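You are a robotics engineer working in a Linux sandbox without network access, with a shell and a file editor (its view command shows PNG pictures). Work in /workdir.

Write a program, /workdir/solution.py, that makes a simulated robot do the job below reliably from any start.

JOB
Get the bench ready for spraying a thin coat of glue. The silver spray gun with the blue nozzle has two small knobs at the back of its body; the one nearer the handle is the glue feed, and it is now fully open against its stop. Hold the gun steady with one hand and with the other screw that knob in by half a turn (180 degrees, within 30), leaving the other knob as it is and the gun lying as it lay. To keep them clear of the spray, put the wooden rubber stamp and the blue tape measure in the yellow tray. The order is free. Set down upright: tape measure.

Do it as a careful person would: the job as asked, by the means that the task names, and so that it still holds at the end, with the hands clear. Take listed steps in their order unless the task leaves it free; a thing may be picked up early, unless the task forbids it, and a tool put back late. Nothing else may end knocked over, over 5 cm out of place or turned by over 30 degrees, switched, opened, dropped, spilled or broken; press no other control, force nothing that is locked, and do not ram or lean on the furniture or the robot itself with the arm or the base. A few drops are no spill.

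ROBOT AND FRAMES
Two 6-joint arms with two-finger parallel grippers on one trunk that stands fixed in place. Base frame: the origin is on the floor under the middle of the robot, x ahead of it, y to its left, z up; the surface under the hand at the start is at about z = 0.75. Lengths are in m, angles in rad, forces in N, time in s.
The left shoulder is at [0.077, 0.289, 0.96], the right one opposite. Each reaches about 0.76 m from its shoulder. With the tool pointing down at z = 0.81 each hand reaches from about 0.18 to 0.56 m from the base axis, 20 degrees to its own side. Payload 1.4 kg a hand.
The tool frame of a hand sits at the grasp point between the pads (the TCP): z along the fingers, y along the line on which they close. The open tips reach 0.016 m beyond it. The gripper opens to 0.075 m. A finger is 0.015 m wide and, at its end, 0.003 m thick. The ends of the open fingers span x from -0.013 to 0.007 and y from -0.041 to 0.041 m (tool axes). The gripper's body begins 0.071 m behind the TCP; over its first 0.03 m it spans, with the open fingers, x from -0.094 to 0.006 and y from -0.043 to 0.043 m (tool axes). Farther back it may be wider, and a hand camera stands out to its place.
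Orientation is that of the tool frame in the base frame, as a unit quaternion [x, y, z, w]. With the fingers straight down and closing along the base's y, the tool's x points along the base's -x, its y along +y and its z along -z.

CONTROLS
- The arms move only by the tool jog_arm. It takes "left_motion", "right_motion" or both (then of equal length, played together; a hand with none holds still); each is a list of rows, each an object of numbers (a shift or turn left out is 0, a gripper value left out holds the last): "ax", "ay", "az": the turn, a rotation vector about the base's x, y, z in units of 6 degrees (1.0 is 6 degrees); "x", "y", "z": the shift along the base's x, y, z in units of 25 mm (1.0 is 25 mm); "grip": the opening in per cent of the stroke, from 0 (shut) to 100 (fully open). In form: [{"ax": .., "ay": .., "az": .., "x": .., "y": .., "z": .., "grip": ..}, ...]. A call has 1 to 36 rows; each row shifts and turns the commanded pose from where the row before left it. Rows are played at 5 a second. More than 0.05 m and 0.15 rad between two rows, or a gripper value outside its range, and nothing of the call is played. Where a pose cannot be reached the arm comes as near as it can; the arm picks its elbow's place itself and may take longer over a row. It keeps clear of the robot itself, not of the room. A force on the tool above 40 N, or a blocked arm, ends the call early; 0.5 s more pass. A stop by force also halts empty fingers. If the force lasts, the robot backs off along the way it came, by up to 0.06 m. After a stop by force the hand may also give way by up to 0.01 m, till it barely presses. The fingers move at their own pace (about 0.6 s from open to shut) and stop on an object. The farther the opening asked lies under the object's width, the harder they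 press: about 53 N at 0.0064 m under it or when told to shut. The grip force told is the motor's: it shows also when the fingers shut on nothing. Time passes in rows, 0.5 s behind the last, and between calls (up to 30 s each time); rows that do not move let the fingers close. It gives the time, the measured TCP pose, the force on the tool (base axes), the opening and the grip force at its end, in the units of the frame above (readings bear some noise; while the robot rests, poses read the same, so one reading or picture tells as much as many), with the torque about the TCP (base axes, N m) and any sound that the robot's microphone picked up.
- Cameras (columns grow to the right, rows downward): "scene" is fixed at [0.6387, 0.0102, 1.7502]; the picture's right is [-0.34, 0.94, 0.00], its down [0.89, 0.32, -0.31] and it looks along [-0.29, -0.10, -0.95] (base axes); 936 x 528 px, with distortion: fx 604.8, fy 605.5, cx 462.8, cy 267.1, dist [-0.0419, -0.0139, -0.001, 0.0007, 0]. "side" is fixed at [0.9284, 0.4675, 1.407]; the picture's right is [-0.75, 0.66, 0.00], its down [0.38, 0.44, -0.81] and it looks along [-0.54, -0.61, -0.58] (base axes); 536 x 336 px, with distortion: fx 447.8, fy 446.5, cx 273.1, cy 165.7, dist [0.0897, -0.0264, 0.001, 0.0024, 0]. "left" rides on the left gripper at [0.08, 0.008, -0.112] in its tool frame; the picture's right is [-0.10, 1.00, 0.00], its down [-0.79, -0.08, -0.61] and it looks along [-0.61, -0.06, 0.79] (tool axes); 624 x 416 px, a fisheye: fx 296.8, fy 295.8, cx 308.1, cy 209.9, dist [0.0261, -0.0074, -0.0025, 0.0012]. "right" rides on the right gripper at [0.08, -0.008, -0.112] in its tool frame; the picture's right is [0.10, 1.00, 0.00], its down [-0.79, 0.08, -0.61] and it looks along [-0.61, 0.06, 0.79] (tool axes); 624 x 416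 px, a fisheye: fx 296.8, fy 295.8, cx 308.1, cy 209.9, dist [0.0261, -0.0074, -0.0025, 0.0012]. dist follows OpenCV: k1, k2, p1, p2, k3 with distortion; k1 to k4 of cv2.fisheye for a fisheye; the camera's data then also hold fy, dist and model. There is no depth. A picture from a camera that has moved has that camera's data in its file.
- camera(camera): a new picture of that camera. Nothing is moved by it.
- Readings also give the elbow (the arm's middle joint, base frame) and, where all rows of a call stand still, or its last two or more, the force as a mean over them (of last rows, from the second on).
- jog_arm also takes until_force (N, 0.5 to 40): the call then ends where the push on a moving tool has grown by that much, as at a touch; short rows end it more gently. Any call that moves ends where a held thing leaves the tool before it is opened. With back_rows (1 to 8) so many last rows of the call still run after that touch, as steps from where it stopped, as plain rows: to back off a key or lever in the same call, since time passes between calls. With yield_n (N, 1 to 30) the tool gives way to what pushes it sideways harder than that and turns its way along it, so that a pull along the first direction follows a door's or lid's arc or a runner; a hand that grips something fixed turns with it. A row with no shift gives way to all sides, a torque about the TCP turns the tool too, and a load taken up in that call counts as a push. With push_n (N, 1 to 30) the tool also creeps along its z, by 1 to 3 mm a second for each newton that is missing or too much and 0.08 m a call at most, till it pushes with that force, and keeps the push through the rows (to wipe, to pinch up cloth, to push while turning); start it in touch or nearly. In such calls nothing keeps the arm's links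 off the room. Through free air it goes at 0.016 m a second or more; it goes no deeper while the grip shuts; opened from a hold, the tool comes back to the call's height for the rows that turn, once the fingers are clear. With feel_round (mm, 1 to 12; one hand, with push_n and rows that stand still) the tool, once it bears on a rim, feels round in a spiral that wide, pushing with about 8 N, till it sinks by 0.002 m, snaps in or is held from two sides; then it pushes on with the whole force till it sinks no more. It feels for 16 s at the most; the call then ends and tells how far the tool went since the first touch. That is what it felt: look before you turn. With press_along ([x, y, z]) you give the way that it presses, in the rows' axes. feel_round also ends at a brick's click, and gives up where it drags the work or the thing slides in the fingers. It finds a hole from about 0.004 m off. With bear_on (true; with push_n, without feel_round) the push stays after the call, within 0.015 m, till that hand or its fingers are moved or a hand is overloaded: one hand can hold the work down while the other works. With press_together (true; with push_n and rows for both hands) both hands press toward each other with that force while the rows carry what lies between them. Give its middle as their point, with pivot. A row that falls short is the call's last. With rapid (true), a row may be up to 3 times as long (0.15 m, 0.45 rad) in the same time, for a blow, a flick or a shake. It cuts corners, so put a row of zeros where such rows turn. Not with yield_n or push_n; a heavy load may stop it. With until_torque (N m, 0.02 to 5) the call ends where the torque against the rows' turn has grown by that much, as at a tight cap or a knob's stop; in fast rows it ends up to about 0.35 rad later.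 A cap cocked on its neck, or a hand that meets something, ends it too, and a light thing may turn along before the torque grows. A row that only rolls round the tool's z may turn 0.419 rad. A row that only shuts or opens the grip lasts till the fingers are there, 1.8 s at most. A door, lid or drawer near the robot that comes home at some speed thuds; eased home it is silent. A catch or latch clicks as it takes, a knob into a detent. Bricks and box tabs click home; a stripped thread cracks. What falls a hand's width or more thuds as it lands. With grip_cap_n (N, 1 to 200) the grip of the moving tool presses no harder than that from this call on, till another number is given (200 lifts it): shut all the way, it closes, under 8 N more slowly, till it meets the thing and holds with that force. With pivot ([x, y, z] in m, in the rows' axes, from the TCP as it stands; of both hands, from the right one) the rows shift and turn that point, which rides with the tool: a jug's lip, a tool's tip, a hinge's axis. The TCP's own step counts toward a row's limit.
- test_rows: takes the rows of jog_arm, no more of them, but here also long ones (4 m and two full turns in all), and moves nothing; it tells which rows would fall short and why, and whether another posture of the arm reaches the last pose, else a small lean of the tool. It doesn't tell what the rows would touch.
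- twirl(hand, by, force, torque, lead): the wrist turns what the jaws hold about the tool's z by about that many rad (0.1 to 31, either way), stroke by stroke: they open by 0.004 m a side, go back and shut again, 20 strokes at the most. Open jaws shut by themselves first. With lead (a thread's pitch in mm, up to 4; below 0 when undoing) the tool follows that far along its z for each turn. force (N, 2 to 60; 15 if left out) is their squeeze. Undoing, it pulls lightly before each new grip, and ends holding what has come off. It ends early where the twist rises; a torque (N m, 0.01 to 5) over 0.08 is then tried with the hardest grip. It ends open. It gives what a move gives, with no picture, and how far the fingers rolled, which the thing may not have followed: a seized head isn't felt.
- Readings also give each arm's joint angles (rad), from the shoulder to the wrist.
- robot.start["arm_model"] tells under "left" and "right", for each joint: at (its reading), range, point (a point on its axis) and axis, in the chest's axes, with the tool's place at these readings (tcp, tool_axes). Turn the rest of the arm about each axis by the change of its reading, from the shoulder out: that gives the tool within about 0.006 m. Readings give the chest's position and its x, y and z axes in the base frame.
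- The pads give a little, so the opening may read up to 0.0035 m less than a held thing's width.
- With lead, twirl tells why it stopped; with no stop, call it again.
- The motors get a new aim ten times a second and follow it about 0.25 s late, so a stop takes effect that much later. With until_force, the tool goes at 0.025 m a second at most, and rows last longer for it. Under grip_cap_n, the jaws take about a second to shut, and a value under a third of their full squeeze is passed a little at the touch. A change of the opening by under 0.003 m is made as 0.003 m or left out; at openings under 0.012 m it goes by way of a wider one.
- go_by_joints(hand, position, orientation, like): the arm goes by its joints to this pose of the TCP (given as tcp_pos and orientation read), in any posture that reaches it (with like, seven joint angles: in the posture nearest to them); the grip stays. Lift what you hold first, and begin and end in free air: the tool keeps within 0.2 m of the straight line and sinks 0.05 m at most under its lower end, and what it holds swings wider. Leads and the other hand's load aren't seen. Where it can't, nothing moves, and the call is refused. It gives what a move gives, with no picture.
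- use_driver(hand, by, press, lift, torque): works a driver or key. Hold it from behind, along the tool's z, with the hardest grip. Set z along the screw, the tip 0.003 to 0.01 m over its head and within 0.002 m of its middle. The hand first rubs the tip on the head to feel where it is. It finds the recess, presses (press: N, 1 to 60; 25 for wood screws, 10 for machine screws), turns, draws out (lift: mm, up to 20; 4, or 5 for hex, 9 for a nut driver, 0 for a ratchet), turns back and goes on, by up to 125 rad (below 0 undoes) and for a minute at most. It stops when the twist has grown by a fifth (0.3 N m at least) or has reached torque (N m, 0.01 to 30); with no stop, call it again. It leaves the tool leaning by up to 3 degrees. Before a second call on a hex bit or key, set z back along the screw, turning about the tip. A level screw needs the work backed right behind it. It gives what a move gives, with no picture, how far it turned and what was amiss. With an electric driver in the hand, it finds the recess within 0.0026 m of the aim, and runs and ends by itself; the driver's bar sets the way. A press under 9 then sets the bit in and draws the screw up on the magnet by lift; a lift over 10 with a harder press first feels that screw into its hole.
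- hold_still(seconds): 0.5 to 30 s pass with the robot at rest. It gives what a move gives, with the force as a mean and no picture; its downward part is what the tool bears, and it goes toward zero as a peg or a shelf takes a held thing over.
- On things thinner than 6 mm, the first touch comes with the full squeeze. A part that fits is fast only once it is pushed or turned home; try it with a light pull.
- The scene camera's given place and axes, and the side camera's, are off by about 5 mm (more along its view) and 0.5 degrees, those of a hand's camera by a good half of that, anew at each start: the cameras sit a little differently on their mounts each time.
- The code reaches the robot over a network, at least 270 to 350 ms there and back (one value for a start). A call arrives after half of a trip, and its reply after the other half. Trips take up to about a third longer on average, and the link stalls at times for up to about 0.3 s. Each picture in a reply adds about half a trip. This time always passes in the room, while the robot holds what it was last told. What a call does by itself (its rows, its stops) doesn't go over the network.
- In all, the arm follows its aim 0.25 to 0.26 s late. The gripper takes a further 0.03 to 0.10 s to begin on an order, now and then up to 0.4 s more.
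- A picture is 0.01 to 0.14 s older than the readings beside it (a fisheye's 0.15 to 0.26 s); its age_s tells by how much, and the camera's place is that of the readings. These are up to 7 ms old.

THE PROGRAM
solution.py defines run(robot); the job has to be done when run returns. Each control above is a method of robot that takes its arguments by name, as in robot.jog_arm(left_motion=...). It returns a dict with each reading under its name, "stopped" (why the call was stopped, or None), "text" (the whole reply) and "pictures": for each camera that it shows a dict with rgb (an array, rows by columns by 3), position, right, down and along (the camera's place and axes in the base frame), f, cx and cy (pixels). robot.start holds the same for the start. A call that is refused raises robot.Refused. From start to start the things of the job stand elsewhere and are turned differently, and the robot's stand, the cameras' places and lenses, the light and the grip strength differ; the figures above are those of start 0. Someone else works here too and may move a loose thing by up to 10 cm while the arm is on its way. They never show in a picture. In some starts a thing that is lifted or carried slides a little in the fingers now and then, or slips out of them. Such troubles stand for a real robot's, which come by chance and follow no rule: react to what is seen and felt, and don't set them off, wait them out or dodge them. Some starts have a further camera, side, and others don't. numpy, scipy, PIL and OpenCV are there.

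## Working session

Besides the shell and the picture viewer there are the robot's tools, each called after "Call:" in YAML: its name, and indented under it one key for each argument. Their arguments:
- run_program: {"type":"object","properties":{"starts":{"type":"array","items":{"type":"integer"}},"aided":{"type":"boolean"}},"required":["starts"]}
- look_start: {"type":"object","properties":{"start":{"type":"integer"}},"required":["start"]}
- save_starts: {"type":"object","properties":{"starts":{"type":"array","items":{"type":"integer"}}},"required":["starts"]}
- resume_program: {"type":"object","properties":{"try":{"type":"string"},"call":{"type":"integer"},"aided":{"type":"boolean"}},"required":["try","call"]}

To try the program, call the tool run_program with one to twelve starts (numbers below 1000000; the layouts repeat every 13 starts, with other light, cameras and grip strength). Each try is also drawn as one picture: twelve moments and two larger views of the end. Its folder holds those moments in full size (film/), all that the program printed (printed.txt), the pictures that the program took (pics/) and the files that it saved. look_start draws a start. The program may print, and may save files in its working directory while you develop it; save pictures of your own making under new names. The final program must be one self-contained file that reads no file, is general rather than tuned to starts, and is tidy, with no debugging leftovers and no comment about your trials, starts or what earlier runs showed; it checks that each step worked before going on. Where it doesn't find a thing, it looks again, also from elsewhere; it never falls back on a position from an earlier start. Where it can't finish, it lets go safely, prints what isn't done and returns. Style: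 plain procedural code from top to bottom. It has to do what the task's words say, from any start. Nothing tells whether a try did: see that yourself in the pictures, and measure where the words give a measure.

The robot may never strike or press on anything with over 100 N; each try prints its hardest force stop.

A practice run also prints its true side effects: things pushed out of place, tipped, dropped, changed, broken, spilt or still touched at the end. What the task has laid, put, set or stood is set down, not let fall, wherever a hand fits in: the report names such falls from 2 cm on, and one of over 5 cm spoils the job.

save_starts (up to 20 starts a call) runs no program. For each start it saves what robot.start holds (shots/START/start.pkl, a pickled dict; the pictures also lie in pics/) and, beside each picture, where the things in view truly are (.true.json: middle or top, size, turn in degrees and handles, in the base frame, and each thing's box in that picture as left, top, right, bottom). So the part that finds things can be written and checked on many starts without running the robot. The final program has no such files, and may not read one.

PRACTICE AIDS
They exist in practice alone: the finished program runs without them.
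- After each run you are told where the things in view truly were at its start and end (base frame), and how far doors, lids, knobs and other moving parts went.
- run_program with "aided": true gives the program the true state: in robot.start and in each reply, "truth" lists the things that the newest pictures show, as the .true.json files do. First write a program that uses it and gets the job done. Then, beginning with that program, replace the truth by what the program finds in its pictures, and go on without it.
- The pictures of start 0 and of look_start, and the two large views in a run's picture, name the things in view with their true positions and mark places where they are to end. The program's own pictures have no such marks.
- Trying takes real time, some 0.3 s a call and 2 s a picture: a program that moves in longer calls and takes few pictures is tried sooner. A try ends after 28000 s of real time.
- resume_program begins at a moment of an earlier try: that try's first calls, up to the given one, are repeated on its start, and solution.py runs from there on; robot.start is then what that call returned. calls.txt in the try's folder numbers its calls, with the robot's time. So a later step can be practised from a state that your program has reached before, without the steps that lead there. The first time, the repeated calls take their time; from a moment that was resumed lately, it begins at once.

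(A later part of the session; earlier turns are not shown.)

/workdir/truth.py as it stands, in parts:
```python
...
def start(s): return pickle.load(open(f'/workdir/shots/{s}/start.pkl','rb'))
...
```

View /workdir/v/gun.png

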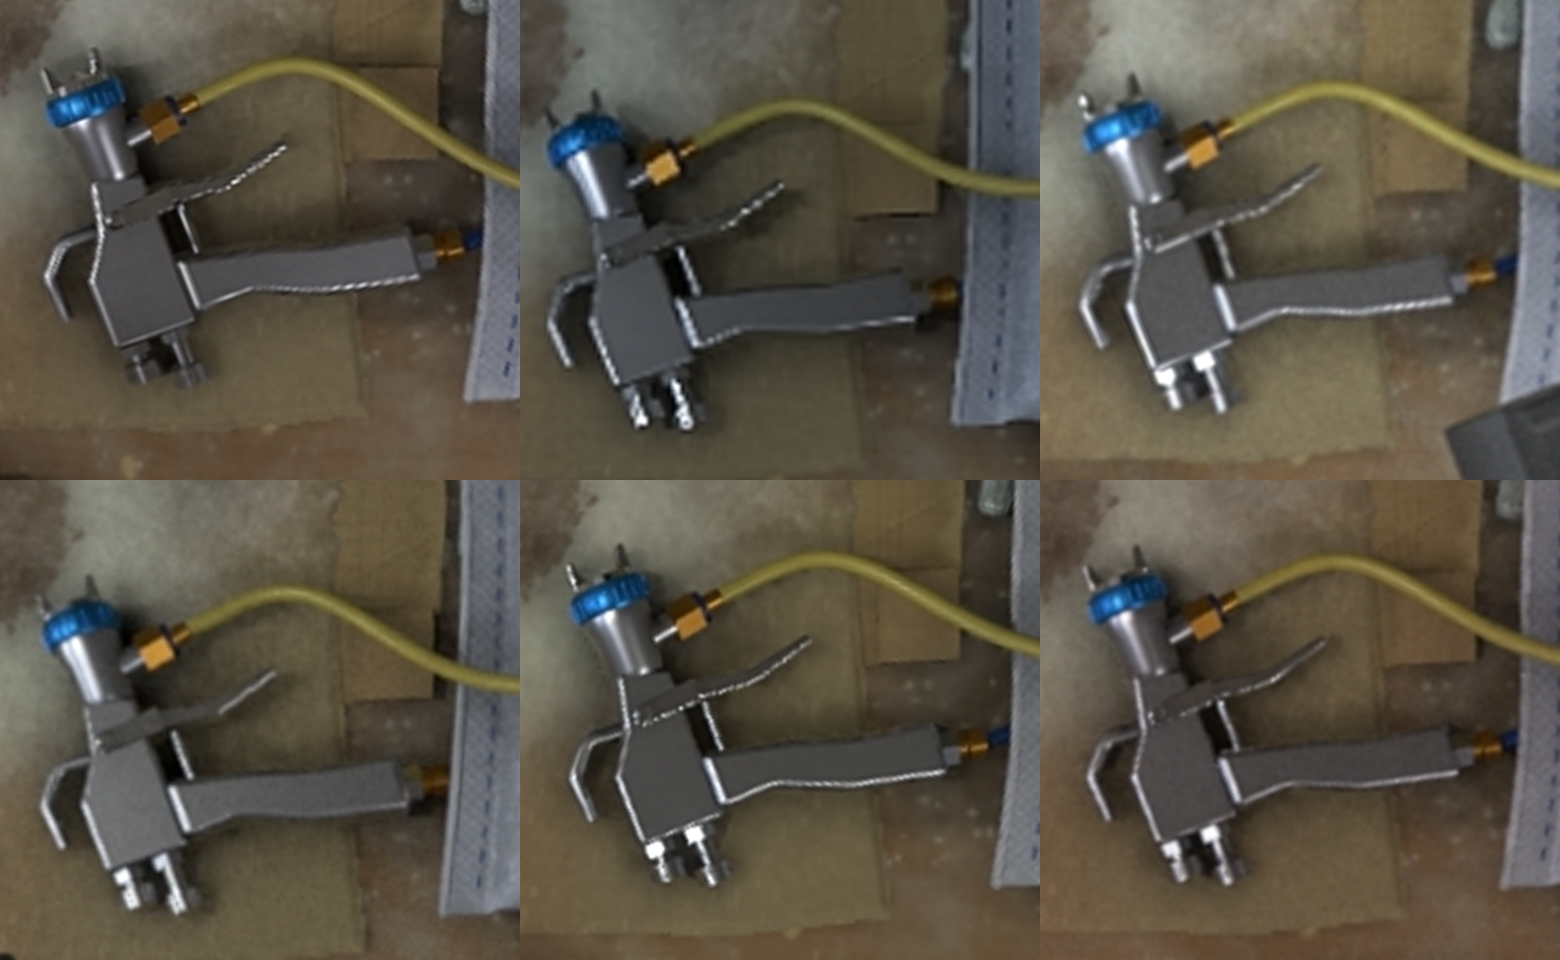

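View /workdir/v/gun2.png

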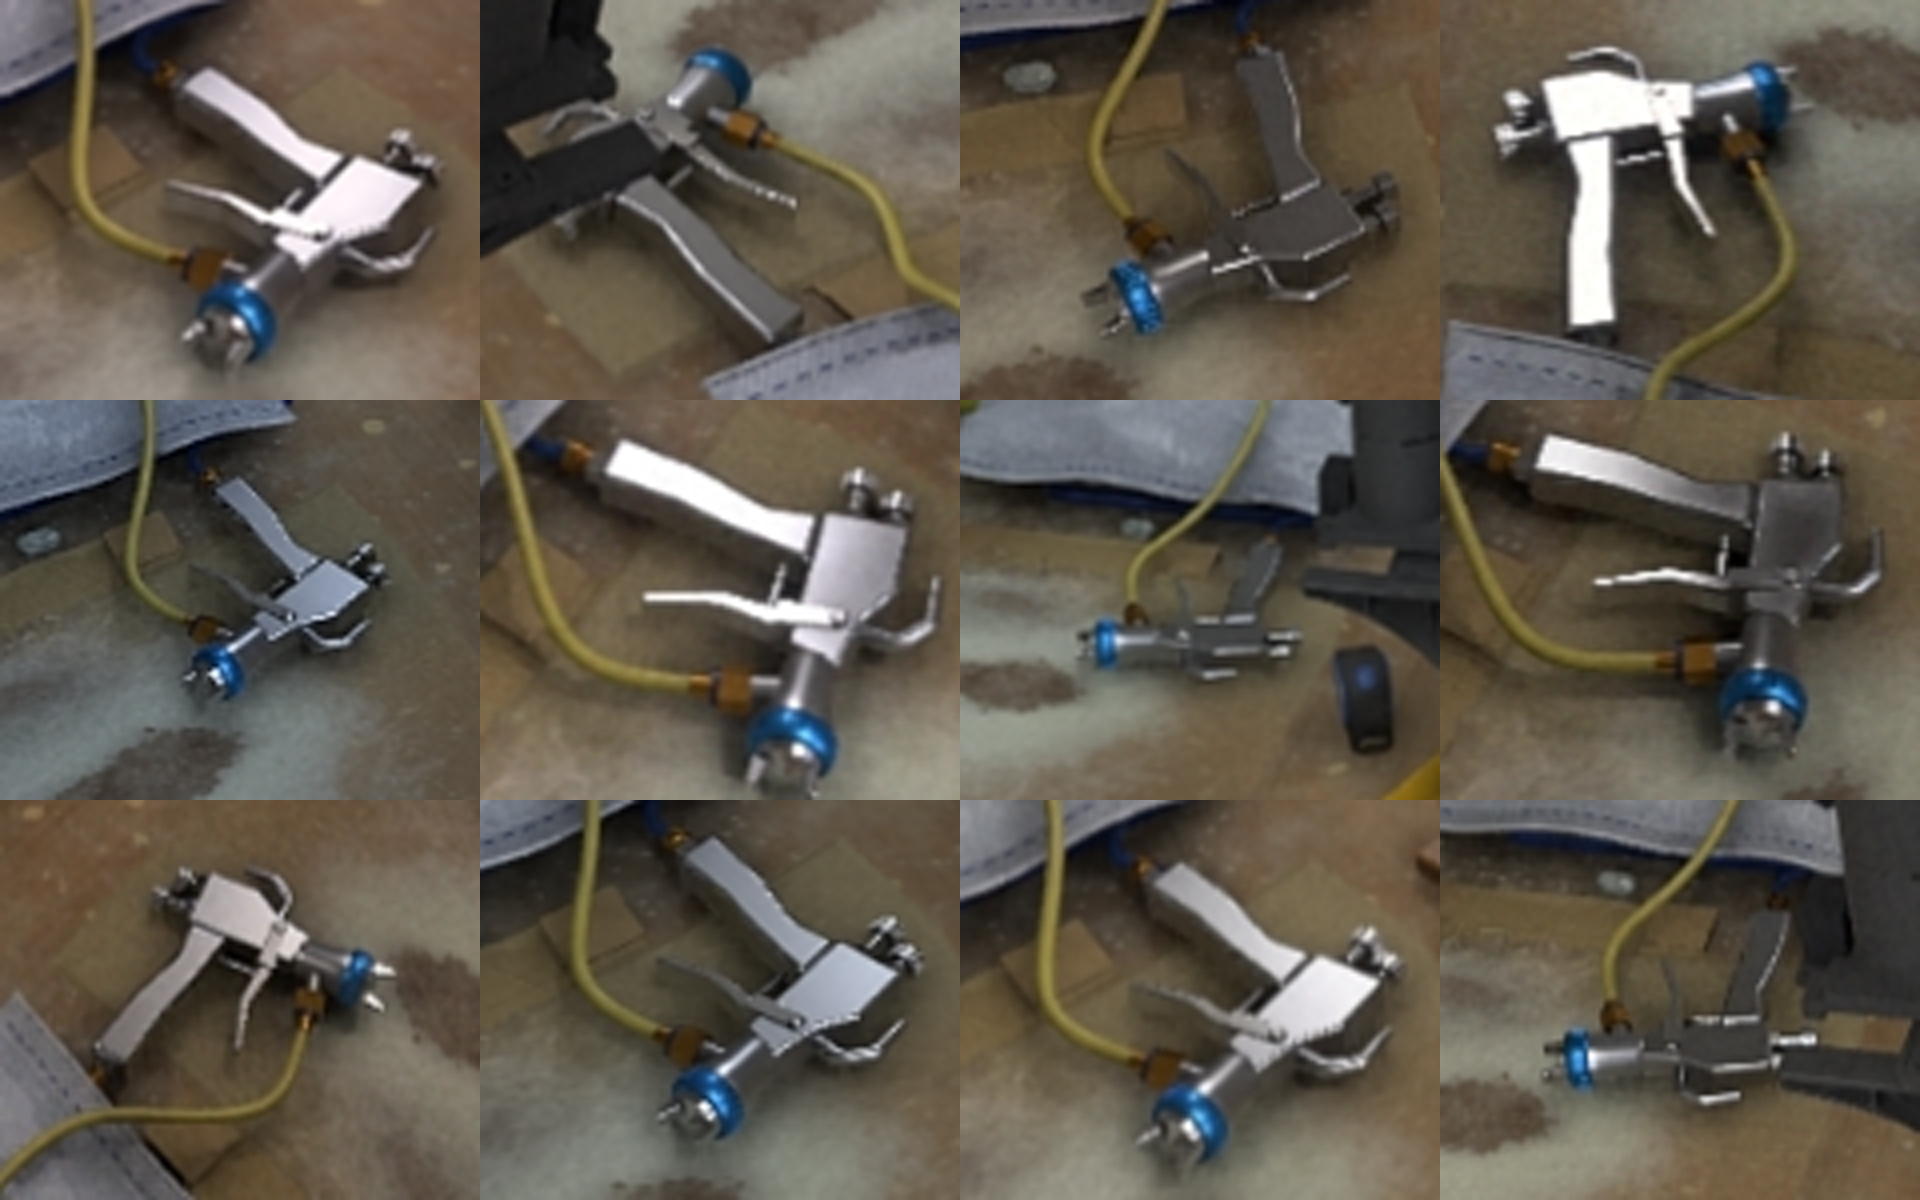

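```bash
cd /workdir; cat > kin.py <<'E'
import numpy as np
from scipy.spatial.transform import Rotation as Rot
from scipy.optimize import least_squares
def rot(v): return Rot.from_rotvec(v).as_matrix()
def fk(m,q,chest=(0,0,0.96),pts=False):
    R=np.eye(3); t=np.zeros(3); P=[]
    for a,p,q0,qi in zip(m['axis'],m['point'],m['at'],q):
        a=np.array(a);p=np.array(p)
        P.append(R@p+t+chest)
        if not a.any(): continue
        r=rot(a/np.linalg.norm(a)*(qi-q0))
        t=t+R@(p-r@p); R=R@r
    out=(R@np.array(m['tcp'])+t+chest, R@np.array(m['tool_axes']).T)
    return out+(np.array(P),) if pts else out
def ik(m,pos,Rm,q0=None):
    idx=[0,1,3,4,5,6]; rg=np.array(m['range'])[idx]
    q=np.array(m['at'] if q0 is None else q0,float)
    def f(x):
        q[idx]=x; p,R=fk(m,q)
        return np.r_[p-pos,0.2*Rot.from_matrix(R@Rm.T).as_rotvec()]
    s=least_squares(f,np.clip(q[idx],rg[:,0]+1e-3,rg[:,1]-1e-3),bounds=(rg[:,0],rg[:,1]))
    q[idx]=s.x
    return q.copy(),np.linalg.norm(s.fun)
DOWN=np.diag([-1.,1,-1])
def tool(yaw,pitch,roll):
    d=np.radians
    return rot([0,0,d(yaw)])@rot([d(roll),0,0])@rot([0,-d(pitch),0])@DOWN
E
python3 -c "
from kin import *; from truth import *
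np.set_printoptions(precision=2,suppress=True,linewidth=150)
M=start(0)['arm_model']
for K in [(0.527,-0.111,0.768),(0.577,-0.061,0.768)]:
  for h in ['right','left']:
    for p in [10,20,30,40]:
        print(K,h,p,[ (r, round(ik(M[h],np.array(K),tool(21,p,r))[1]*1000)) for r in (-60,-45,-30,-15,0,15,30,45,60)])
"
cat > solution.py <<'E'
import numpy as np, pickle
from scipy.spatial.transform import Rotation as Rot
def rot(v): return Rot.from_rotvec(v).as_matrix()
DOWN=np.diag([-1.,1,-1])
def tool(yaw,pitch,roll):
    d=np.radians
    return rot([0,0,d(yaw)])@rot([d(roll),0,0])@rot([0,-d(pitch),0])@DOWN
def run(robot):
    st=robot.start; log=[st]
    cmd={h:[np.array(st[h+'_tcp_pos']),Rot.from_quat(st[h+'_orientation']).as_matrix()] for h in ('left','right')}
    def move(h,p,R,grip=None):
        p=np.array(p,float); d=p-cmd[h][0]; w=Rot.from_matrix(R@cmd[h][1].T).as_rotvec()
        n=int(max(1,np.ceil(np.linalg.norm(d)/0.025),np.ceil(np.linalg.norm(w)/0.12)))
        row=dict(zip(('x','y','z','ax','ay','az'),map(float,np.r_[d/n/0.025,np.degrees(w)/n/6])))
        if grip is not None: row['grip']=grip
        r=robot.jog_arm(**{h+'_motion':[row]*n}); cmd[h]=[p,R]; log.append(r)
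        e=np.array(r[h+'_tcp_pos'])-p; ew=np.degrees((Rot.from_quat(r[h+'_orientation'])*Rot.from_matrix(R).inv()).as_rotvec())
        print(h,np.round(p,3),'err mm',np.round(e*1000,1),'deg',np.round(ew,1),'F',r[h+'_contact_force'],r['stopped'],list(r['pictures']),r['clock'])
        return r
    r=move('left',[0.33,0.25,0.97],tool(0,0,0))
    print(r['text'])
    r=move('right',[0.47,-0.14,0.90],tool(21,0,0))
    r=move('right',[0.47,-0.14,0.90],tool(21,0,0))
    r=move('right',[0.47,-0.14,0.90],tool(21,0,0))
    r=move('right',[0.53,-0.11,0.86],tool(21,20,0))
    r=move('right',[0.527,-0.111,0.82],tool(21,30,0))
    r=move('right',[0.527,-0.111,0.82],tool(21,30,0),30)
    r=move('right',[0.527,-0.111,0.82],tool(21,30,30),30)
    r=move('right',[0.527,-0.111,0.82],tool(21,30,-30),30)
    r=move('right',[0.527,-0.111,0.82],tool(21,30,0),0)
    r=move('left',[0.45,0.12,0.88],tool(-60,30,0))
    r=robot.camera(camera='left'); print(r['text']); log.append(r)
    r=robot.camera(camera='side'); log.append(r)
    r=robot.hold_still(seconds=1); print(r['text'])
    print(robot.test_rows(left_motion=[{'x':12}]))
    pickle.dump(log,open('log.pkl','wb'))
E
```

```text
(0.527, -0.111, 0.768) right 10 [(-60, 10), (-45, 0), (-30, 0), (-15, 0), (0, 0), (15, 0), (30, 0), (45, 0), (60, 5)]
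(0.527, -0.111, 0.768) right 20 [(-60, 0), (-45, 0), (-30, 0), (-15, 0), (0, 0), (15, 0), (30, 0), (45, 0), (60, 0)]
(0.527, -0.111, 0.768) right 30 [(-60, 0), (-45, 0), (-30, 0), (-15, 0), (0, 0), (15, 0), (30, 0), (45, 0), (60, 0)]
(0.527, -0.111, 0.768) right 40 [(-60, 0), (-45, 0), (-30, 0), (-15, 0), (0, 0), (15, 0), (30, 0), (45, 0), (60, 0)]
(0.527, -0.111, 0.768) left 10 [(-60, 0), (-45, 0), (-30, 0), (-15, 21), (0, 56), (15, 92), (30, 128), (45, 164), (60, 199)]
(0.527, -0.111, 0.768) left 20 [(-60, 0), (-45, 0), (-30, 0), (-15, 8), (0, 44), (15, 79), (30, 115), (45, 149), (60, 182)]
(0.527, -0.111, 0.768) left 30 [(-60, 0), (-45, 0), (-30, 0), (-15, 0), (0, 32), (15, 67), (30, 101), (45, 133), (60, 162)]
(0.527, -0.111, 0.768) left 40 [(-60, 0), (-45, 0), (-30, 0), (-15, 0), (0, 21), (15, 54), (30, 86), (45, 115), (60, 139)]
(0.577, -0.061, 0.768) right 10 [(-60, 49), (-45, 41), (-30, 34), (-15, 28), (0, 24), (15, 22), (30, 23), (45, 26), (60, 30)]
(0.577, -0.061, 0.768) right 20 [(-60, 20), (-45, 14), (-30, 7), (-15, 1), (0, 0), (15, 0), (30, 0), (45, 0), (60, 2)]
(0.577, -0.061, 0.768) right 30 [(-60, 0), (-45, 0), (-30, 0), (-15, 0), (0, 0), (15, 0), (30, 0), (45, 0), (60, 0)]
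(0.577, -0.061, 0.768) right 40 [(-60, 0), (-45, 0), (-30, 0), (-15, 0), (0, 0), (15, 0), (30, 0), (45, 0), (60, 0)]
(0.577, -0.061, 0.768) left 10 [(-60, 0), (-45, 0), (-30, 0), (-15, 29), (0, 62), (15, 95), (30, 129), (45, 162), (60, 195)]
(0.577, -0.061, 0.768) left 20 [(-60, 0), (-45, 0), (-30, 0), (-15, 14), (0, 47), (15, 80), (30, 113), (45, 145), (60, 175)]
(0.577, -0.061, 0.768) left 30 [(-60, 0), (-45, 0), (-30, 0), (-15, 0), (0, 32), (15, 65), (30, 96), (45, 126), (60, 152)]
(0.577, -0.061, 0.768) left 40 [(-60, 0), (-45, 0), (-30, 0), (-15, 0), (0, 19), (15, 49), (30, 79), (45, 105), (60, 127)]
```

Call:
run_program:
  starts: [0]
  aided: true

```text
start 0: the program ran to its end; ended at 24 s after 15 calls; force stops 0; side effects: none; picture: runs/002_start0/film.png
truly, at the start (base frame, m): glue spray gun middle [0.618, -0.128, 0.771], turned 21.0 degrees; glue flow knob middle [0.527, -0.111, 0.765], turned to 360.0 degrees (shut 0.0, open 360.0); check stamp middle [0.349, -0.141, 0.789], turned -112.0 degrees; pad tray top [0.372, 0.037, 0.754], turned 174.0 degrees; tape measure middle [0.448, 0.185, 0.783], turned 161.0 degrees; heel pad tray middle [0.372, 0.037, 0.77], turned 174.0 degrees; spray width knob middle [0.527, -0.088, 0.765], turned to 180.0 degrees (shut 0.0, open 180.0); spray gun trigger middle [0.624, -0.126, 0.771], turned to -0.0 degrees (shut 0.0, open 16.0); crumpled film scrap middle [0.718, -0.259, 0.755]; medium foam insole middle [0.696, 0.176, 0.755], turned -179.0 degrees; medium foam insole middle [0.7, 0.179, 0.758], turned -180.0 degrees
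truly, at the end (base frame, m): glue spray gun middle [0.618, -0.128, 0.771], turned 21.0 degrees; glue flow knob middle [0.527, -0.111, 0.765], turned to 360.0 degrees (shut 0.0, open 360.0); check stamp middle [0.349, -0.141, 0.789], turned -112.0 degrees; pad tray top [0.372, 0.037, 0.754], turned 174.0 degrees; tape measure middle [0.448, 0.185, 0.783], turned 161.0 degrees; spray width knob middle [0.527, -0.088, 0.765], turned to 180.0 degrees (shut 0.0, open 180.0); spray gun trigger middle [0.624, -0.126, 0.771], turned to -0.0 degrees (shut 0.0, open 16.0); heel pad tray middle [0.372, 0.037, 0.77], turned 174.0 degrees; crumpled film scrap middle [0.718, -0.259, 0.755]; rubber band middle [0.784, -0.178, 0.756], turned -75.0 degrees; medium foam insole middle [0.696, 0.176, 0.755], turned -179.0 degrees; medium foam insole middle [0.7, 0.179, 0.758], turned -180.0 degrees; rubber band middle [0.827, -0.181, 0.756], turned -75.0 degrees; blue crate lid middle [0.658, -0.495, 0.757], turned -90.0 degrees; woven sack of foam blanks middle [0.708, -0.491, 0.824], turned -89.0 degrees; yellow glue hose middle [0.769, -0.456, 0.901]
truly, parts that move: glue flow knob turns from 0 (shut) to 360 (open) degrees: 360 at the start, 360 to 360 on the way, 360 at the end; spray width knob turns from 0 (shut) to 180 (open) degrees: 180 at the start, 180 to 180 on the way, 180 at the end; spray gun trigger turns from 0 (shut) to 16 (open) degrees: -0 at the start, -0 to -0 on the way, -0 at the end
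e': 'glue flow knob', 'centre': [0.527, -0.111, 0.765], 'handles': [[0.524, -0.112, 0.764]], 'moves': 'turns', 'axis': [-0.93, -0.36, -0.07], 'pivot': [0.537, -0.107, 0.765], 'now': 360.0, 'shut_open': [0.0, 360.0]}, {'name': 'check stamp', 'centre': [0.349, -0.141, 0.789], 'size': [0.062, 0.032, 0.078], 'yaw': -112.0, 'tilt': 0, 'foot_top_z': [0.75, 0.828], 'handles': [[0.349, -0.141, 0.811]]}, {'name': 'pad tray', 'top': [0.372, 0.037, 0.754], 'size': [0.194, 0.134], 'yaw': 174.0}, {'name': 'tape measure', 'centre': [0.448, 0.185, 0.783], 'size': [0.072, 0.032, 0.067], 'yaw': 161.0, 'tilt': 1, 'foot_top_z': [0.75, 0.817]}, {'name': 'spray width knob', 'centre': [0.527, -0.088, 0.765], 'handles': [[0.526, -0.089, 0.765]], 'moves': 'turns', 'axis': [-0.93, -0.36, -0.07], 'pivot': [0.529, -0.088, 0.765], 'now': 180.0, 'shut_open': [0.0, 180.0]}, {'name': 'spray gun trigger', 'centre': [0.624, -0.126, 0.771], 'handles': [[0.627, -0.131, 0.771]], 'moves': 'turns', 'axis': [0.07, 0.01, -1.0], 'pivot': [0.603, -0.073, 0.77], 'now': -0.0, 'shut_open': [0.0, 16.0]}, {'name': 'heel pad tray', 'centre': [0.372, 0.037, 0.77], 'size': [0.2, 0.14, 0.04], 'yaw': 174.0, 'tilt': 0, 'foot_top_z': [0.75, 0.79]}, {'name': 'crumpled film scrap', 'centre': [0.718, -0.259, 0.755], 'corners': [[0.732, -0.261, 0.757], [0.708, -0.252, 0.753], [0.704, -0.257, 0.757], [0.728, -0.266, 0.754]], 'top_z': 0.763}, {'name': 'rubber band', 'centre': [0.784, -0.178, 0.756], 'size': [0.028, 0.04, 0.002], 'yaw': -75.0, 'tilt': 0, 'foot_top_z': [0.755, 0.757]}, {'name': 'medium foam insole', 'centre': [0.696, 0.176, 0.755], 'size': [0.25, 0.092, 0.003], 'yaw': -179.0, 'tilt': 1, 'foot_top_z': [0.752, 0.758]}, {'name': 'medium foam insole', 'centre': [0.7, 0.179, 0.758], 'size': [0.25, 0.092, 0.003], 'yaw':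 -180.0, 'tilt': 1, 'foot_top_z': [0.755, 0.761]}, {'name': 'rubber band', 'centre': [0.827, -0.181, 0.756], 'size': [0.036, 0.046, 0.002], 'yaw': -75.0, 'tilt': 0, 'foot_top_z': [0.755, 0.757]}, {'name': 'blue crate lid', 'centre': [0.658, -0.495, 0.757], 'size': [0.4, 0.34, 0.014], 'yaw': -90.0, 'tilt': 0, 'foot_top_z': [0.75, 0.764]}, {'name': 'woven sack of foam blanks', 'centre': [0.708, -0.491, 0.824], 'size': [0.5, 0.395, 0.126], 'yaw': -89.0, 'tilt': 2, 'foot_top_z': [0.752, 0.896]}, {'name': 'yellow glue hose', 'centre': [0.769, -0.456, 0.901], 'corners': [[1.016, -0.49, 1.052], [0.661, -0.114, 0.774], [0.609, -0.308, 0.86], [0.817, -0.63, 0.873]], 'top_z': 1.077}], 'pictures': {}}
```

```bash
cd /workdir; ls runs/002_start0 runs/002_start0/*/; cut -c1-400 runs/002_start0/printed.txt | grep -v truth| head -90; cat runs/002_start0/calls.txt | cut -c1-200
```

```text
runs/002_start0:
calls.txt
film
film.png
log.pkl
pics
printed.txt
solution.py

runs/002_start0/film/:
00_0s.png
01_0s.png
02_5s.png
03_5s.png
04_11s.png
05_11s.png
06_18s.png
07_18s.png
08_24s.png
09_24s.png
10_24s.png
11_24s.png

runs/002_start0/pics/:
000_left.json
000_left.png
000_right.json
000_right.png
000_scene.json
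000_scene.png
000_side.json
000_side.png
015_left.json
015_left.png
016_side.json
016_side.png
left [0.33 0.25 0.97] err mm [ 1.9 -1.7 -3.2] deg [-0.1 -0.1 -0.1] F [3.7, -0.9, 1.1] None [] 2.2
clock: 2.2
left_tcp_pos: [0.3319, 0.2483, 0.9668]
left_orientation: [0.001, 1.0, -0.001, 0.001]
left_contact_force: [3.7, -0.9, 1.1]
left_wrist_torque: [-0.01, -0.01, 0.07]
left_grip_width: 0.0751
left_grip_force: 0.0
left_joint angles: [0.161, 0.182, 0.0, 1.677, 1.279, 1.569, 0.161]
left_elbow: [0.127, 0.289, 1.22]
right_tcp_pos: [0.3431, -0.1943, 0.952]
right_orientation: [0.0, 1.0, 0.004, 0.001]
right_contact_force: [0.5, -0.3, -0.2]
right_wrist_torque: [0.02, -0.03, 0.01]
right_grip_width: 0.0751
right_grip_force: 0.0
right_joint angles: [0.309, 0.276, 0.0, 1.621, 1.241, 1.564, 0.309]
right_elbow: [0.1468, -0.2721, 1.2139]
left joints allow a turn about the tool's z of: [2.269, -1.92]
chest position: [0.0001, 0.0001, 0.9598]
chest axes: [[1.0, 0.0, 0.0], [0.0, 1.0, 0.0], [0.0, 0.0, 1.0]]
right [ 0.47 -0.14  0.9 ] err mm [ 0.5 -1.6  3.1] deg [ 0.5 -0.6 -0.7] F [-6.1, -2.8, -1.1] None [] 4.3
right [ 0.47 -0.14  0.9 ] err mm [ 0.6 -1.6  3.2] deg [ 0.5 -0.6 -0.7] F [-6.7, -3.0, -1.6] None [] 5.4
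right [ 0.47 -0.14  0.9 ] err mm [ 0.6 -1.6  3.2] deg [ 0.5 -0.6 -0.7] F [-6.5, -3.3, -2.1] None [] 6.5
right [ 0.53 -0.11  0.86] err mm [-0.4 -1.4 -6. ] deg [-0.2  1.  -0.2] F [5.5, 1.1, 0.6] None [] 8.2
right [ 0.527 -0.111  0.82 ] err mm [ 0.3 -1.3 -5.9] deg [-0.1  0.7 -0.1] F [8.3, 3.0, -1.6] None [] 9.5
right [ 0.527 -0.111  0.82 ] err mm [-1.6 -1.9 -6.7] deg [-0.2  1.1 -0.2] F [2.8, 0.7, -2.1] None [] 11.0
right [ 0.527 -0.111  0.82 ] err mm [-0.7  0.3  2.1] deg [-0.2 -0.3  0.2] F [0.2, -0.2, 1.0] None [] 13.1
right [ 0.527 -0.111  0.82 ] err mm [-0.2 -1.6  3. ] deg [ 0.5  0.2 -0.1] F [-7.8, -6.3, 1.6] None [] 15.7
right [ 0.527 -0.111  0.82 ] err mm [ 0.1  0.9 -4.9] deg [-0.5  0.3  0.2] F [8.3, 3.7, -1.3] None [] 17.6
left [0.45 0.12 0.88] err mm [0.6 3.  2.1] deg [ 0.1 -0.4  0.5] F [-5.4, 1.3, 0.5] None [] 20.6
taken
clock: 23.7
left_tcp_pos: [0.4504, 0.1226, 0.8821]
left_orientation: [0.48, 0.838, -0.126, 0.227]
left_contact_force: [-3.2, 0.9, 1.6]
left_mean force: [-1.96, 0.71, 1.03]
left_wrist_torque: [0.06, 0.0, 0.04]
left_grip_width: 0.0751
left_grip_force: 0.1
left_joint angles: [0.361, 0.407, 0.0, 1.758, 0.548, 1.257, -0.609]
left_elbow: [0.1759, 0.2558, 1.202]
right_tcp_pos: [0.5256, -0.1112, 0.814]
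right_orientation: [-0.179, 0.951, 0.043, 0.25]
right_contact_force: [4.3, 1.8, -0.2]
right_mean force: [4.41, 2.28, -1.13]
right_wrist_torque: [-0.05, 0.02, 0.06]
right_grip_width: 0.0
right_grip_force: 40.7
right_joint angles: [0.389, 0.733, 0.0, 1.536, 0.361, 1.585, 0.012]
right_elbow: [0.242, -0.225, 1.156]
chest position: [0.0001, 0.0001, 0.9598]
chest axes: [[1.0, 0.0, 0.0], [0.0, 1.0, 0.0], [0.0, 0.0, 1.0]]
1 2.2 s jog_arm
2 4.3 s jog_arm
3 5.4 s jog_arm
4 6.5 s jog_arm
5 8.2 s jog_arm
6 9.5 s jog_arm
7 11.0 s jog_arm
8 13.1 s jog_arm
9 15.7 s jog_arm
10 17.6 s jog_arm
11 20.6 s jog_arm
12 21.0 s camera
13 21.6 s camera
14 23.7 s hold_still
15 24.1 s test_rows
```

View /workdir/runs/002_start0/film.png

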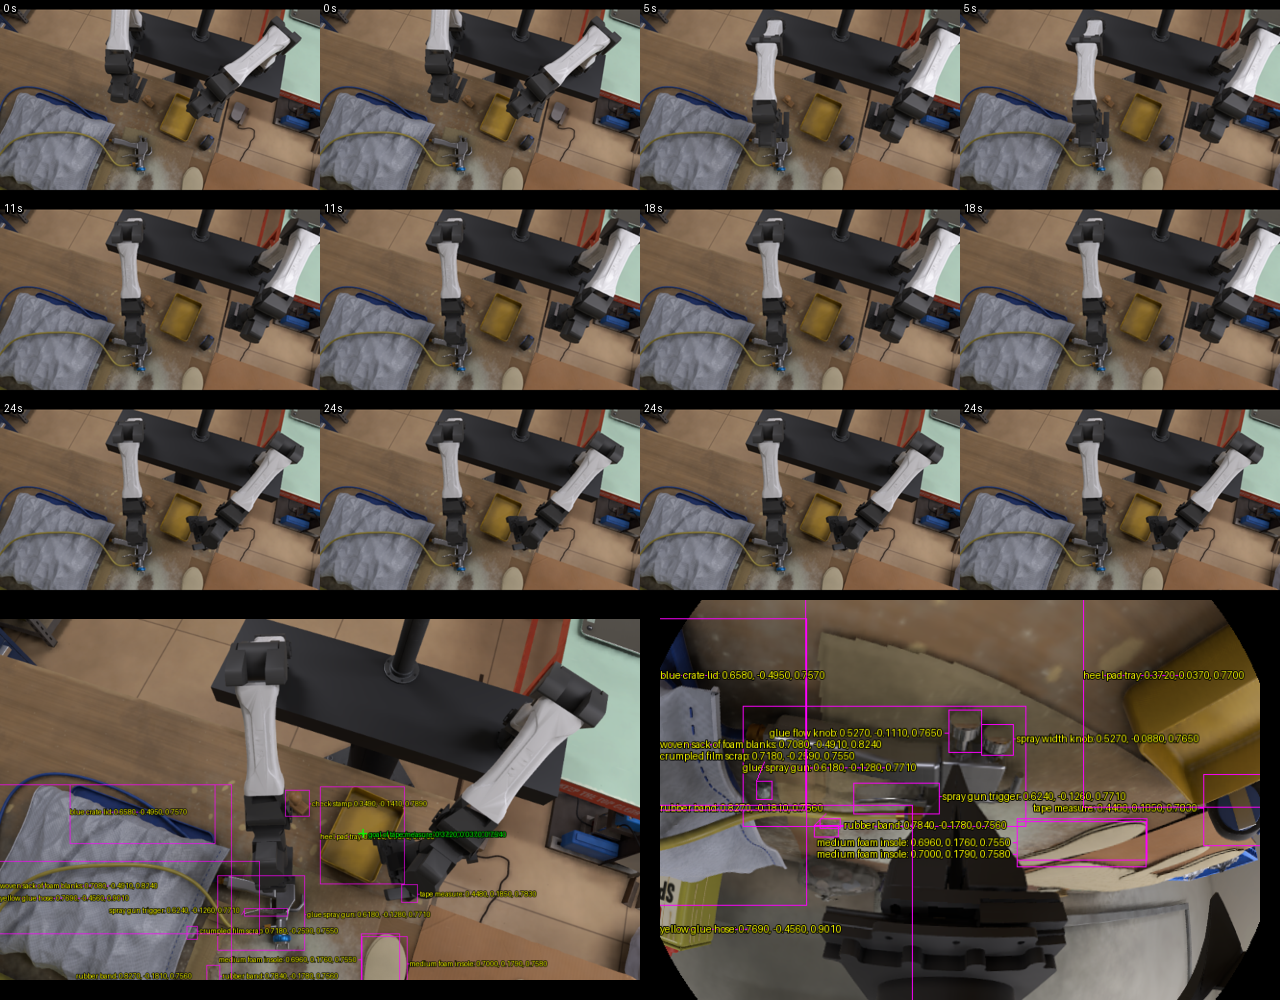

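```bash
cd /workdir; cat > head0.py <<'E'
import numpy as np, pickle
from scipy.spatial.transform import Rotation as Rot
def rot(v): return Rot.from_rotvec(v).as_matrix()
DOWN=np.diag([-1.,1,-1])
def tool(yaw,pitch,roll):
    d=np.radians
    return rot([0,0,d(yaw)])@rot([d(roll),0,0])@rot([0,-d(pitch),0])@DOWN
def run(robot):
    st=robot.start; log=[]; last=[st]
    cmd={h:[np.array(st[h+'_tcp_pos']),Rot.from_quat(st[h+'_orientation']).as_matrix()] for h in ('left','right')}
    def move(h,p,R,grip=None,**kw):
        p=np.array(p,float); d=p-cmd[h][0]; w=Rot.from_matrix(R@cmd[h][1].T).as_rotvec()
        n=int(max(1,np.ceil(np.linalg.norm(d)/0.025),np.ceil(np.linalg.norm(w)/0.12)))
        row=dict(zip(('x','y','z','ax','ay','az'),map(float,np.r_[d/n/0.025,np.degrees(w)/n/6])))
        if grip is not None: row['grip']=grip
        r=robot.jog_arm(**{h+'_motion':[row]*n},**kw); cmd[h]=[p,R]; last[0]=r
        e=np.array(r[h+'_tcp_pos'])-p; ew=np.degrees((Rot.from_quat(r[h+'_orientation'])*Rot.from_matrix(R).inv()).as_rotvec())
        print(h,np.round(p,3),'err mm',np.round(e*1000,1),'deg',np.round(ew,1),'F',r[h+'_contact_force'],r['stopped'],r[h+'_grip_width'],r['clock'])
        return r
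    def pic(*cs):
        for c in cs:
            r=robot.camera(camera=c); log.append((c,r,last[0])); print('pic',len(log)-1,c,list(r.keys()) if len(log)==1 else '')
        pickle.dump(log,open('log.pkl','wb'))
E
cat head0.py - > solution.py <<'E'
    r=move('left',[0.33,0.25,0.97],tool(0,0,0))
    r=move('right',[0.47,-0.14,0.92],tool(21,0,0))
    r=move('right',[0.53,-0.13,0.93],tool(21,0,0)); pic('right')
    r=move('right',[0.60,-0.12,0.90],tool(21,20,0)); pic('right')
    r=move('right',[0.60,-0.10,0.85],tool(21,20,0)); pic('right')
    r=move('right',[0.53,-0.11,0.86],tool(21,20,0)); pic('right')
    r=move('right',[0.527,-0.111,0.82],tool(21,30,0)); pic('right')
    r=move('right',[0.527,-0.111,0.82],tool(21,30,0),30); pic('right')
    r=move('right',[0.527,-0.111,0.82],tool(21,30,0),0); pic('right')
    r=move('right',[0.51,-0.117,0.795],tool(21,30,0),32); pic('right')
    r=move('right',[0.527,-0.111,0.82],tool(21,30,30),32); pic('right')
    r=move('right',[0.527,-0.111,0.82],tool(21,30,-30),32); pic('right')
    r=move('right',[0.527,-0.111,0.82],tool(21,30,0),32)
    r=move('left',[0.45,0.12,0.90],tool(-50,30,0)); pic('left')
    r=move('left',[0.52,0.10,0.86],tool(-69,40,0)); pic('left','side')
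    r=move('left',[0.56,0.03,0.83],tool(-45,45,0)); pic('left','right','side')
E
```

```text
(no output)
```

Call:
run_program:
  starts: [3]

```text
start 3: the program ran to its end; ended at 38 s after 32 calls; force stops 0; side effects: none; picture: runs/003_start3/film.png
truly, at the start (base frame, m): glue spray gun middle [0.618, -0.128, 0.771], turned 21.0 degrees; glue flow knob middle [0.527, -0.111, 0.765], turned to 360.0 degrees (shut 0.0, open 360.0); check stamp middle [0.27, -0.102, 0.789], turned -1.0 degrees; pad tray top [0.314, 0.139, 0.754], turned -95.0 degrees; tape measure middle [0.457, 0.086, 0.783], turned -99.0 degrees; heel pad tray middle [0.314, 0.139, 0.77], turned -95.0 degrees; blue air hose middle [0.591, -0.649, 0.797]; blue crate lid middle [0.658, -0.495, 0.757], turned -90.0 degrees; spray width knob middle [0.527, -0.088, 0.765], turned to 180.0 degrees (shut 0.0, open 180.0); woven sack of foam blanks middle [0.708, -0.491, 0.824], turned -89.0 degrees; yellow glue hose middle [0.769, -0.456, 0.901]
truly, at the end (base frame, m): glue spray gun middle [0.618, -0.128, 0.771], turned 21.0 degrees; glue flow knob middle [0.527, -0.111, 0.765], turned to 360.0 degrees (shut 0.0, open 360.0); check stamp middle [0.27, -0.102, 0.789], turned -1.0 degrees; pad tray top [0.314, 0.139, 0.754], turned -95.0 degrees; tape measure middle [0.457, 0.086, 0.783], turned -99.0 degrees; spray width knob middle [0.527, -0.088, 0.765], turned to 180.0 degrees (shut 0.0, open 180.0); spray gun trigger middle [0.624, -0.126, 0.771], turned to -0.0 degrees (shut 0.0, open 16.0); medium foam insole middle [0.696, 0.176, 0.755], turned -179.0 degrees; medium foam insole middle [0.7, 0.179, 0.758], turned -180.0 degrees; heel pad tray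 middle [0.314, 0.139, 0.77], turned -95.0 degrees; crumpled film scrap middle [0.718, -0.259, 0.755]; rubber band middle [0.784, -0.178, 0.756], turned -75.0 degrees; rubber band middle [0.827, -0.181, 0.756], turned -75.0 degrees; medium foam insole middle [0.872, 0.268, 0.763], turned 173.0 degrees; medium foam insole middle [0.876, 0.305, 0.763], turned 178.0 degrees; blue crate lid middle [0.658, -0.495, 0.757], turned -90.0 degrees
truly, parts that move: glue flow knob turns from 0 (shut) to 360 (open) degrees: 360 at the start, 360 to 360 on the way, 360 at the end; spray width knob turns from 0 (shut) to 180 (open) degrees: 180 at the start, 180 to 180 on the way, 180 at the end; spray gun trigger turns from 0 (shut) to 16 (open) degrees: -0 at the start, -0 to -0 on the way, -0 at the end
left [0.33 0.25 0.97] err mm [ 0.  -0.6 -0.5] deg [0.1 0.3 0.1] F [2.5, -0.1, 0.9] None 0.0751 1.7
right [ 0.47 -0.14  0.92] err mm [13.6  4.3 -0.4] deg [ 1.4 -3.7  0.2] F [-13.5, -6.1, -5.2] None 0.0751 6.0
right [ 0.53 -0.13  0.93] err mm [-46.1  -5.3  -9.9] deg [ 1.5 -3.8  0.2] F [-9.4, -5.0, -4.5] None 0.0751 7.1
pic 0 right ['stopped', 'text', 'taken', 'pictures']
right [ 0.6  -0.12  0.9 ] err mm [-61.8  -8.  -15.8] deg [-0.3  1.1 -0.3] F [8.8, 2.5, 0.5] None 0.0751 9.3
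pic 1 right 
right [ 0.6  -0.1   0.85] err mm [-57.2  -8.6  -0.8] deg [ 0.7 -0.6  0.3] F [4.0, 1.2, 1.8] None 0.0751 11.3
pic 2 right 
right [ 0.53 -0.11  0.86] err mm [-59.4 -11.5 -12.5] deg [0.2 0.5 0.5] F [8.8, 3.2, 1.2] None 0.0751 13.3
pic 3 right 
right [ 0.527 -0.111  0.82 ] err mm [-59.5 -10.4 -13.5] deg [-0.2  0.6  0.1] F [6.2, 2.4, -2.1] None 0.0751 15.1
pic 4 right 
right [ 0.527 -0.111  0.82 ] err mm [-60.   -9.9 -13.9] deg [-0.2  0.6  0.1] F [3.0, 1.0, -1.5] None 0.0226 17.0
pic 5 right 
right [ 0.527 -0.111  0.82 ] err mm [-60.4 -10.  -14. ] deg [-0.2  0.7  0.2] F [1.3, -0.4, -1.8] None 0.0 18.8
pic 6 right 
right [ 0.51  -0.117  0.795] err mm [-59.4 -10.4 -10.9] deg [-0.2  0.7  0.2] F [4.0, 1.7, -1.6] None 0.0241 20.6
pic 7 right 
right [ 0.527 -0.111  0.82 ] err mm [-60.3 -10.3  -7. ] deg [-0.6 -1.   0.2] F [-3.7, 0.0, -0.5] None 0.0241 23.1
pic 8 right 
right [ 0.527 -0.111  0.82 ] err mm [-60.3 -10.1  -7.5] deg [ 0.7 -0.  -0. ] F [-4.3, -4.0, 2.0] None 0.0241 26.2
pic 9 right 
right [ 0.527 -0.111  0.82 ] err mm [-60.5  -9.3 -14.9] deg [-0.6  0.7  0.4] F [5.3, 4.2, -1.7] None 0.0241 28.6
left [0.45 0.12 0.9 ] err mm [0.5 3.4 4.9] deg [-0.1 -0.1  0.9] F [-2.2, 2.3, 1.3] None 0.0751 31.3
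pic 10 left 
left [0.52 0.1  0.86] err mm [-4.3  0.7  2.3] deg [0.4 0.1 0.3] F [-7.7, 1.2, -0.6] None 0.0751 33.5
pic 11 left 
pic 12 side 
left [0.56 0.03 0.83] err mm [-1.9  3.2  3.9] deg [-0.1  0.4 -0.2] F [0.9, 0.3, 0.2] None 0.0751 36.2
pic 13 left 
pic 14 right 
pic 15 side
```

```bash
cd /workdir; cat > sheet.py <<'E'
import sys,pickle,cv2,numpy as np
def sheet(ims,out,cols=3,labels=None):
    H=max(i.shape[0] for i in ims); W=max(i.shape[1] for i in ims)
    rows=(len(ims)+cols-1)//cols
    S=np.zeros((rows*H,cols*W,3),np.uint8)
    for k,i in enumerate(ims):
        if i.ndim==2: i=np.dstack([i]*3)
        i=np.ascontiguousarray(np.clip(i,0,255).astype(np.uint8)); cv2.putText(i,str(labels[k] if labels else k),(4,16),0,0.55,(255,255,0),1)
        S[k//cols*H:k//cols*H+i.shape[0],k%cols*W:k%cols*W+i.shape[1]]=i
    cv2.imwrite(out,S[...,::-1])
E
python3 -c "
from sheet import *
L=pickle.load(open('runs/003_start3/log.pkl','rb'))
ids=[0,1,2,4,6,7,11,13,15]
sheet([L[i][1]['pictures'][L[i][0]]['rgb'] for i in ids],'v/a.png',3,ids)
"
```

```text
(no output)
```

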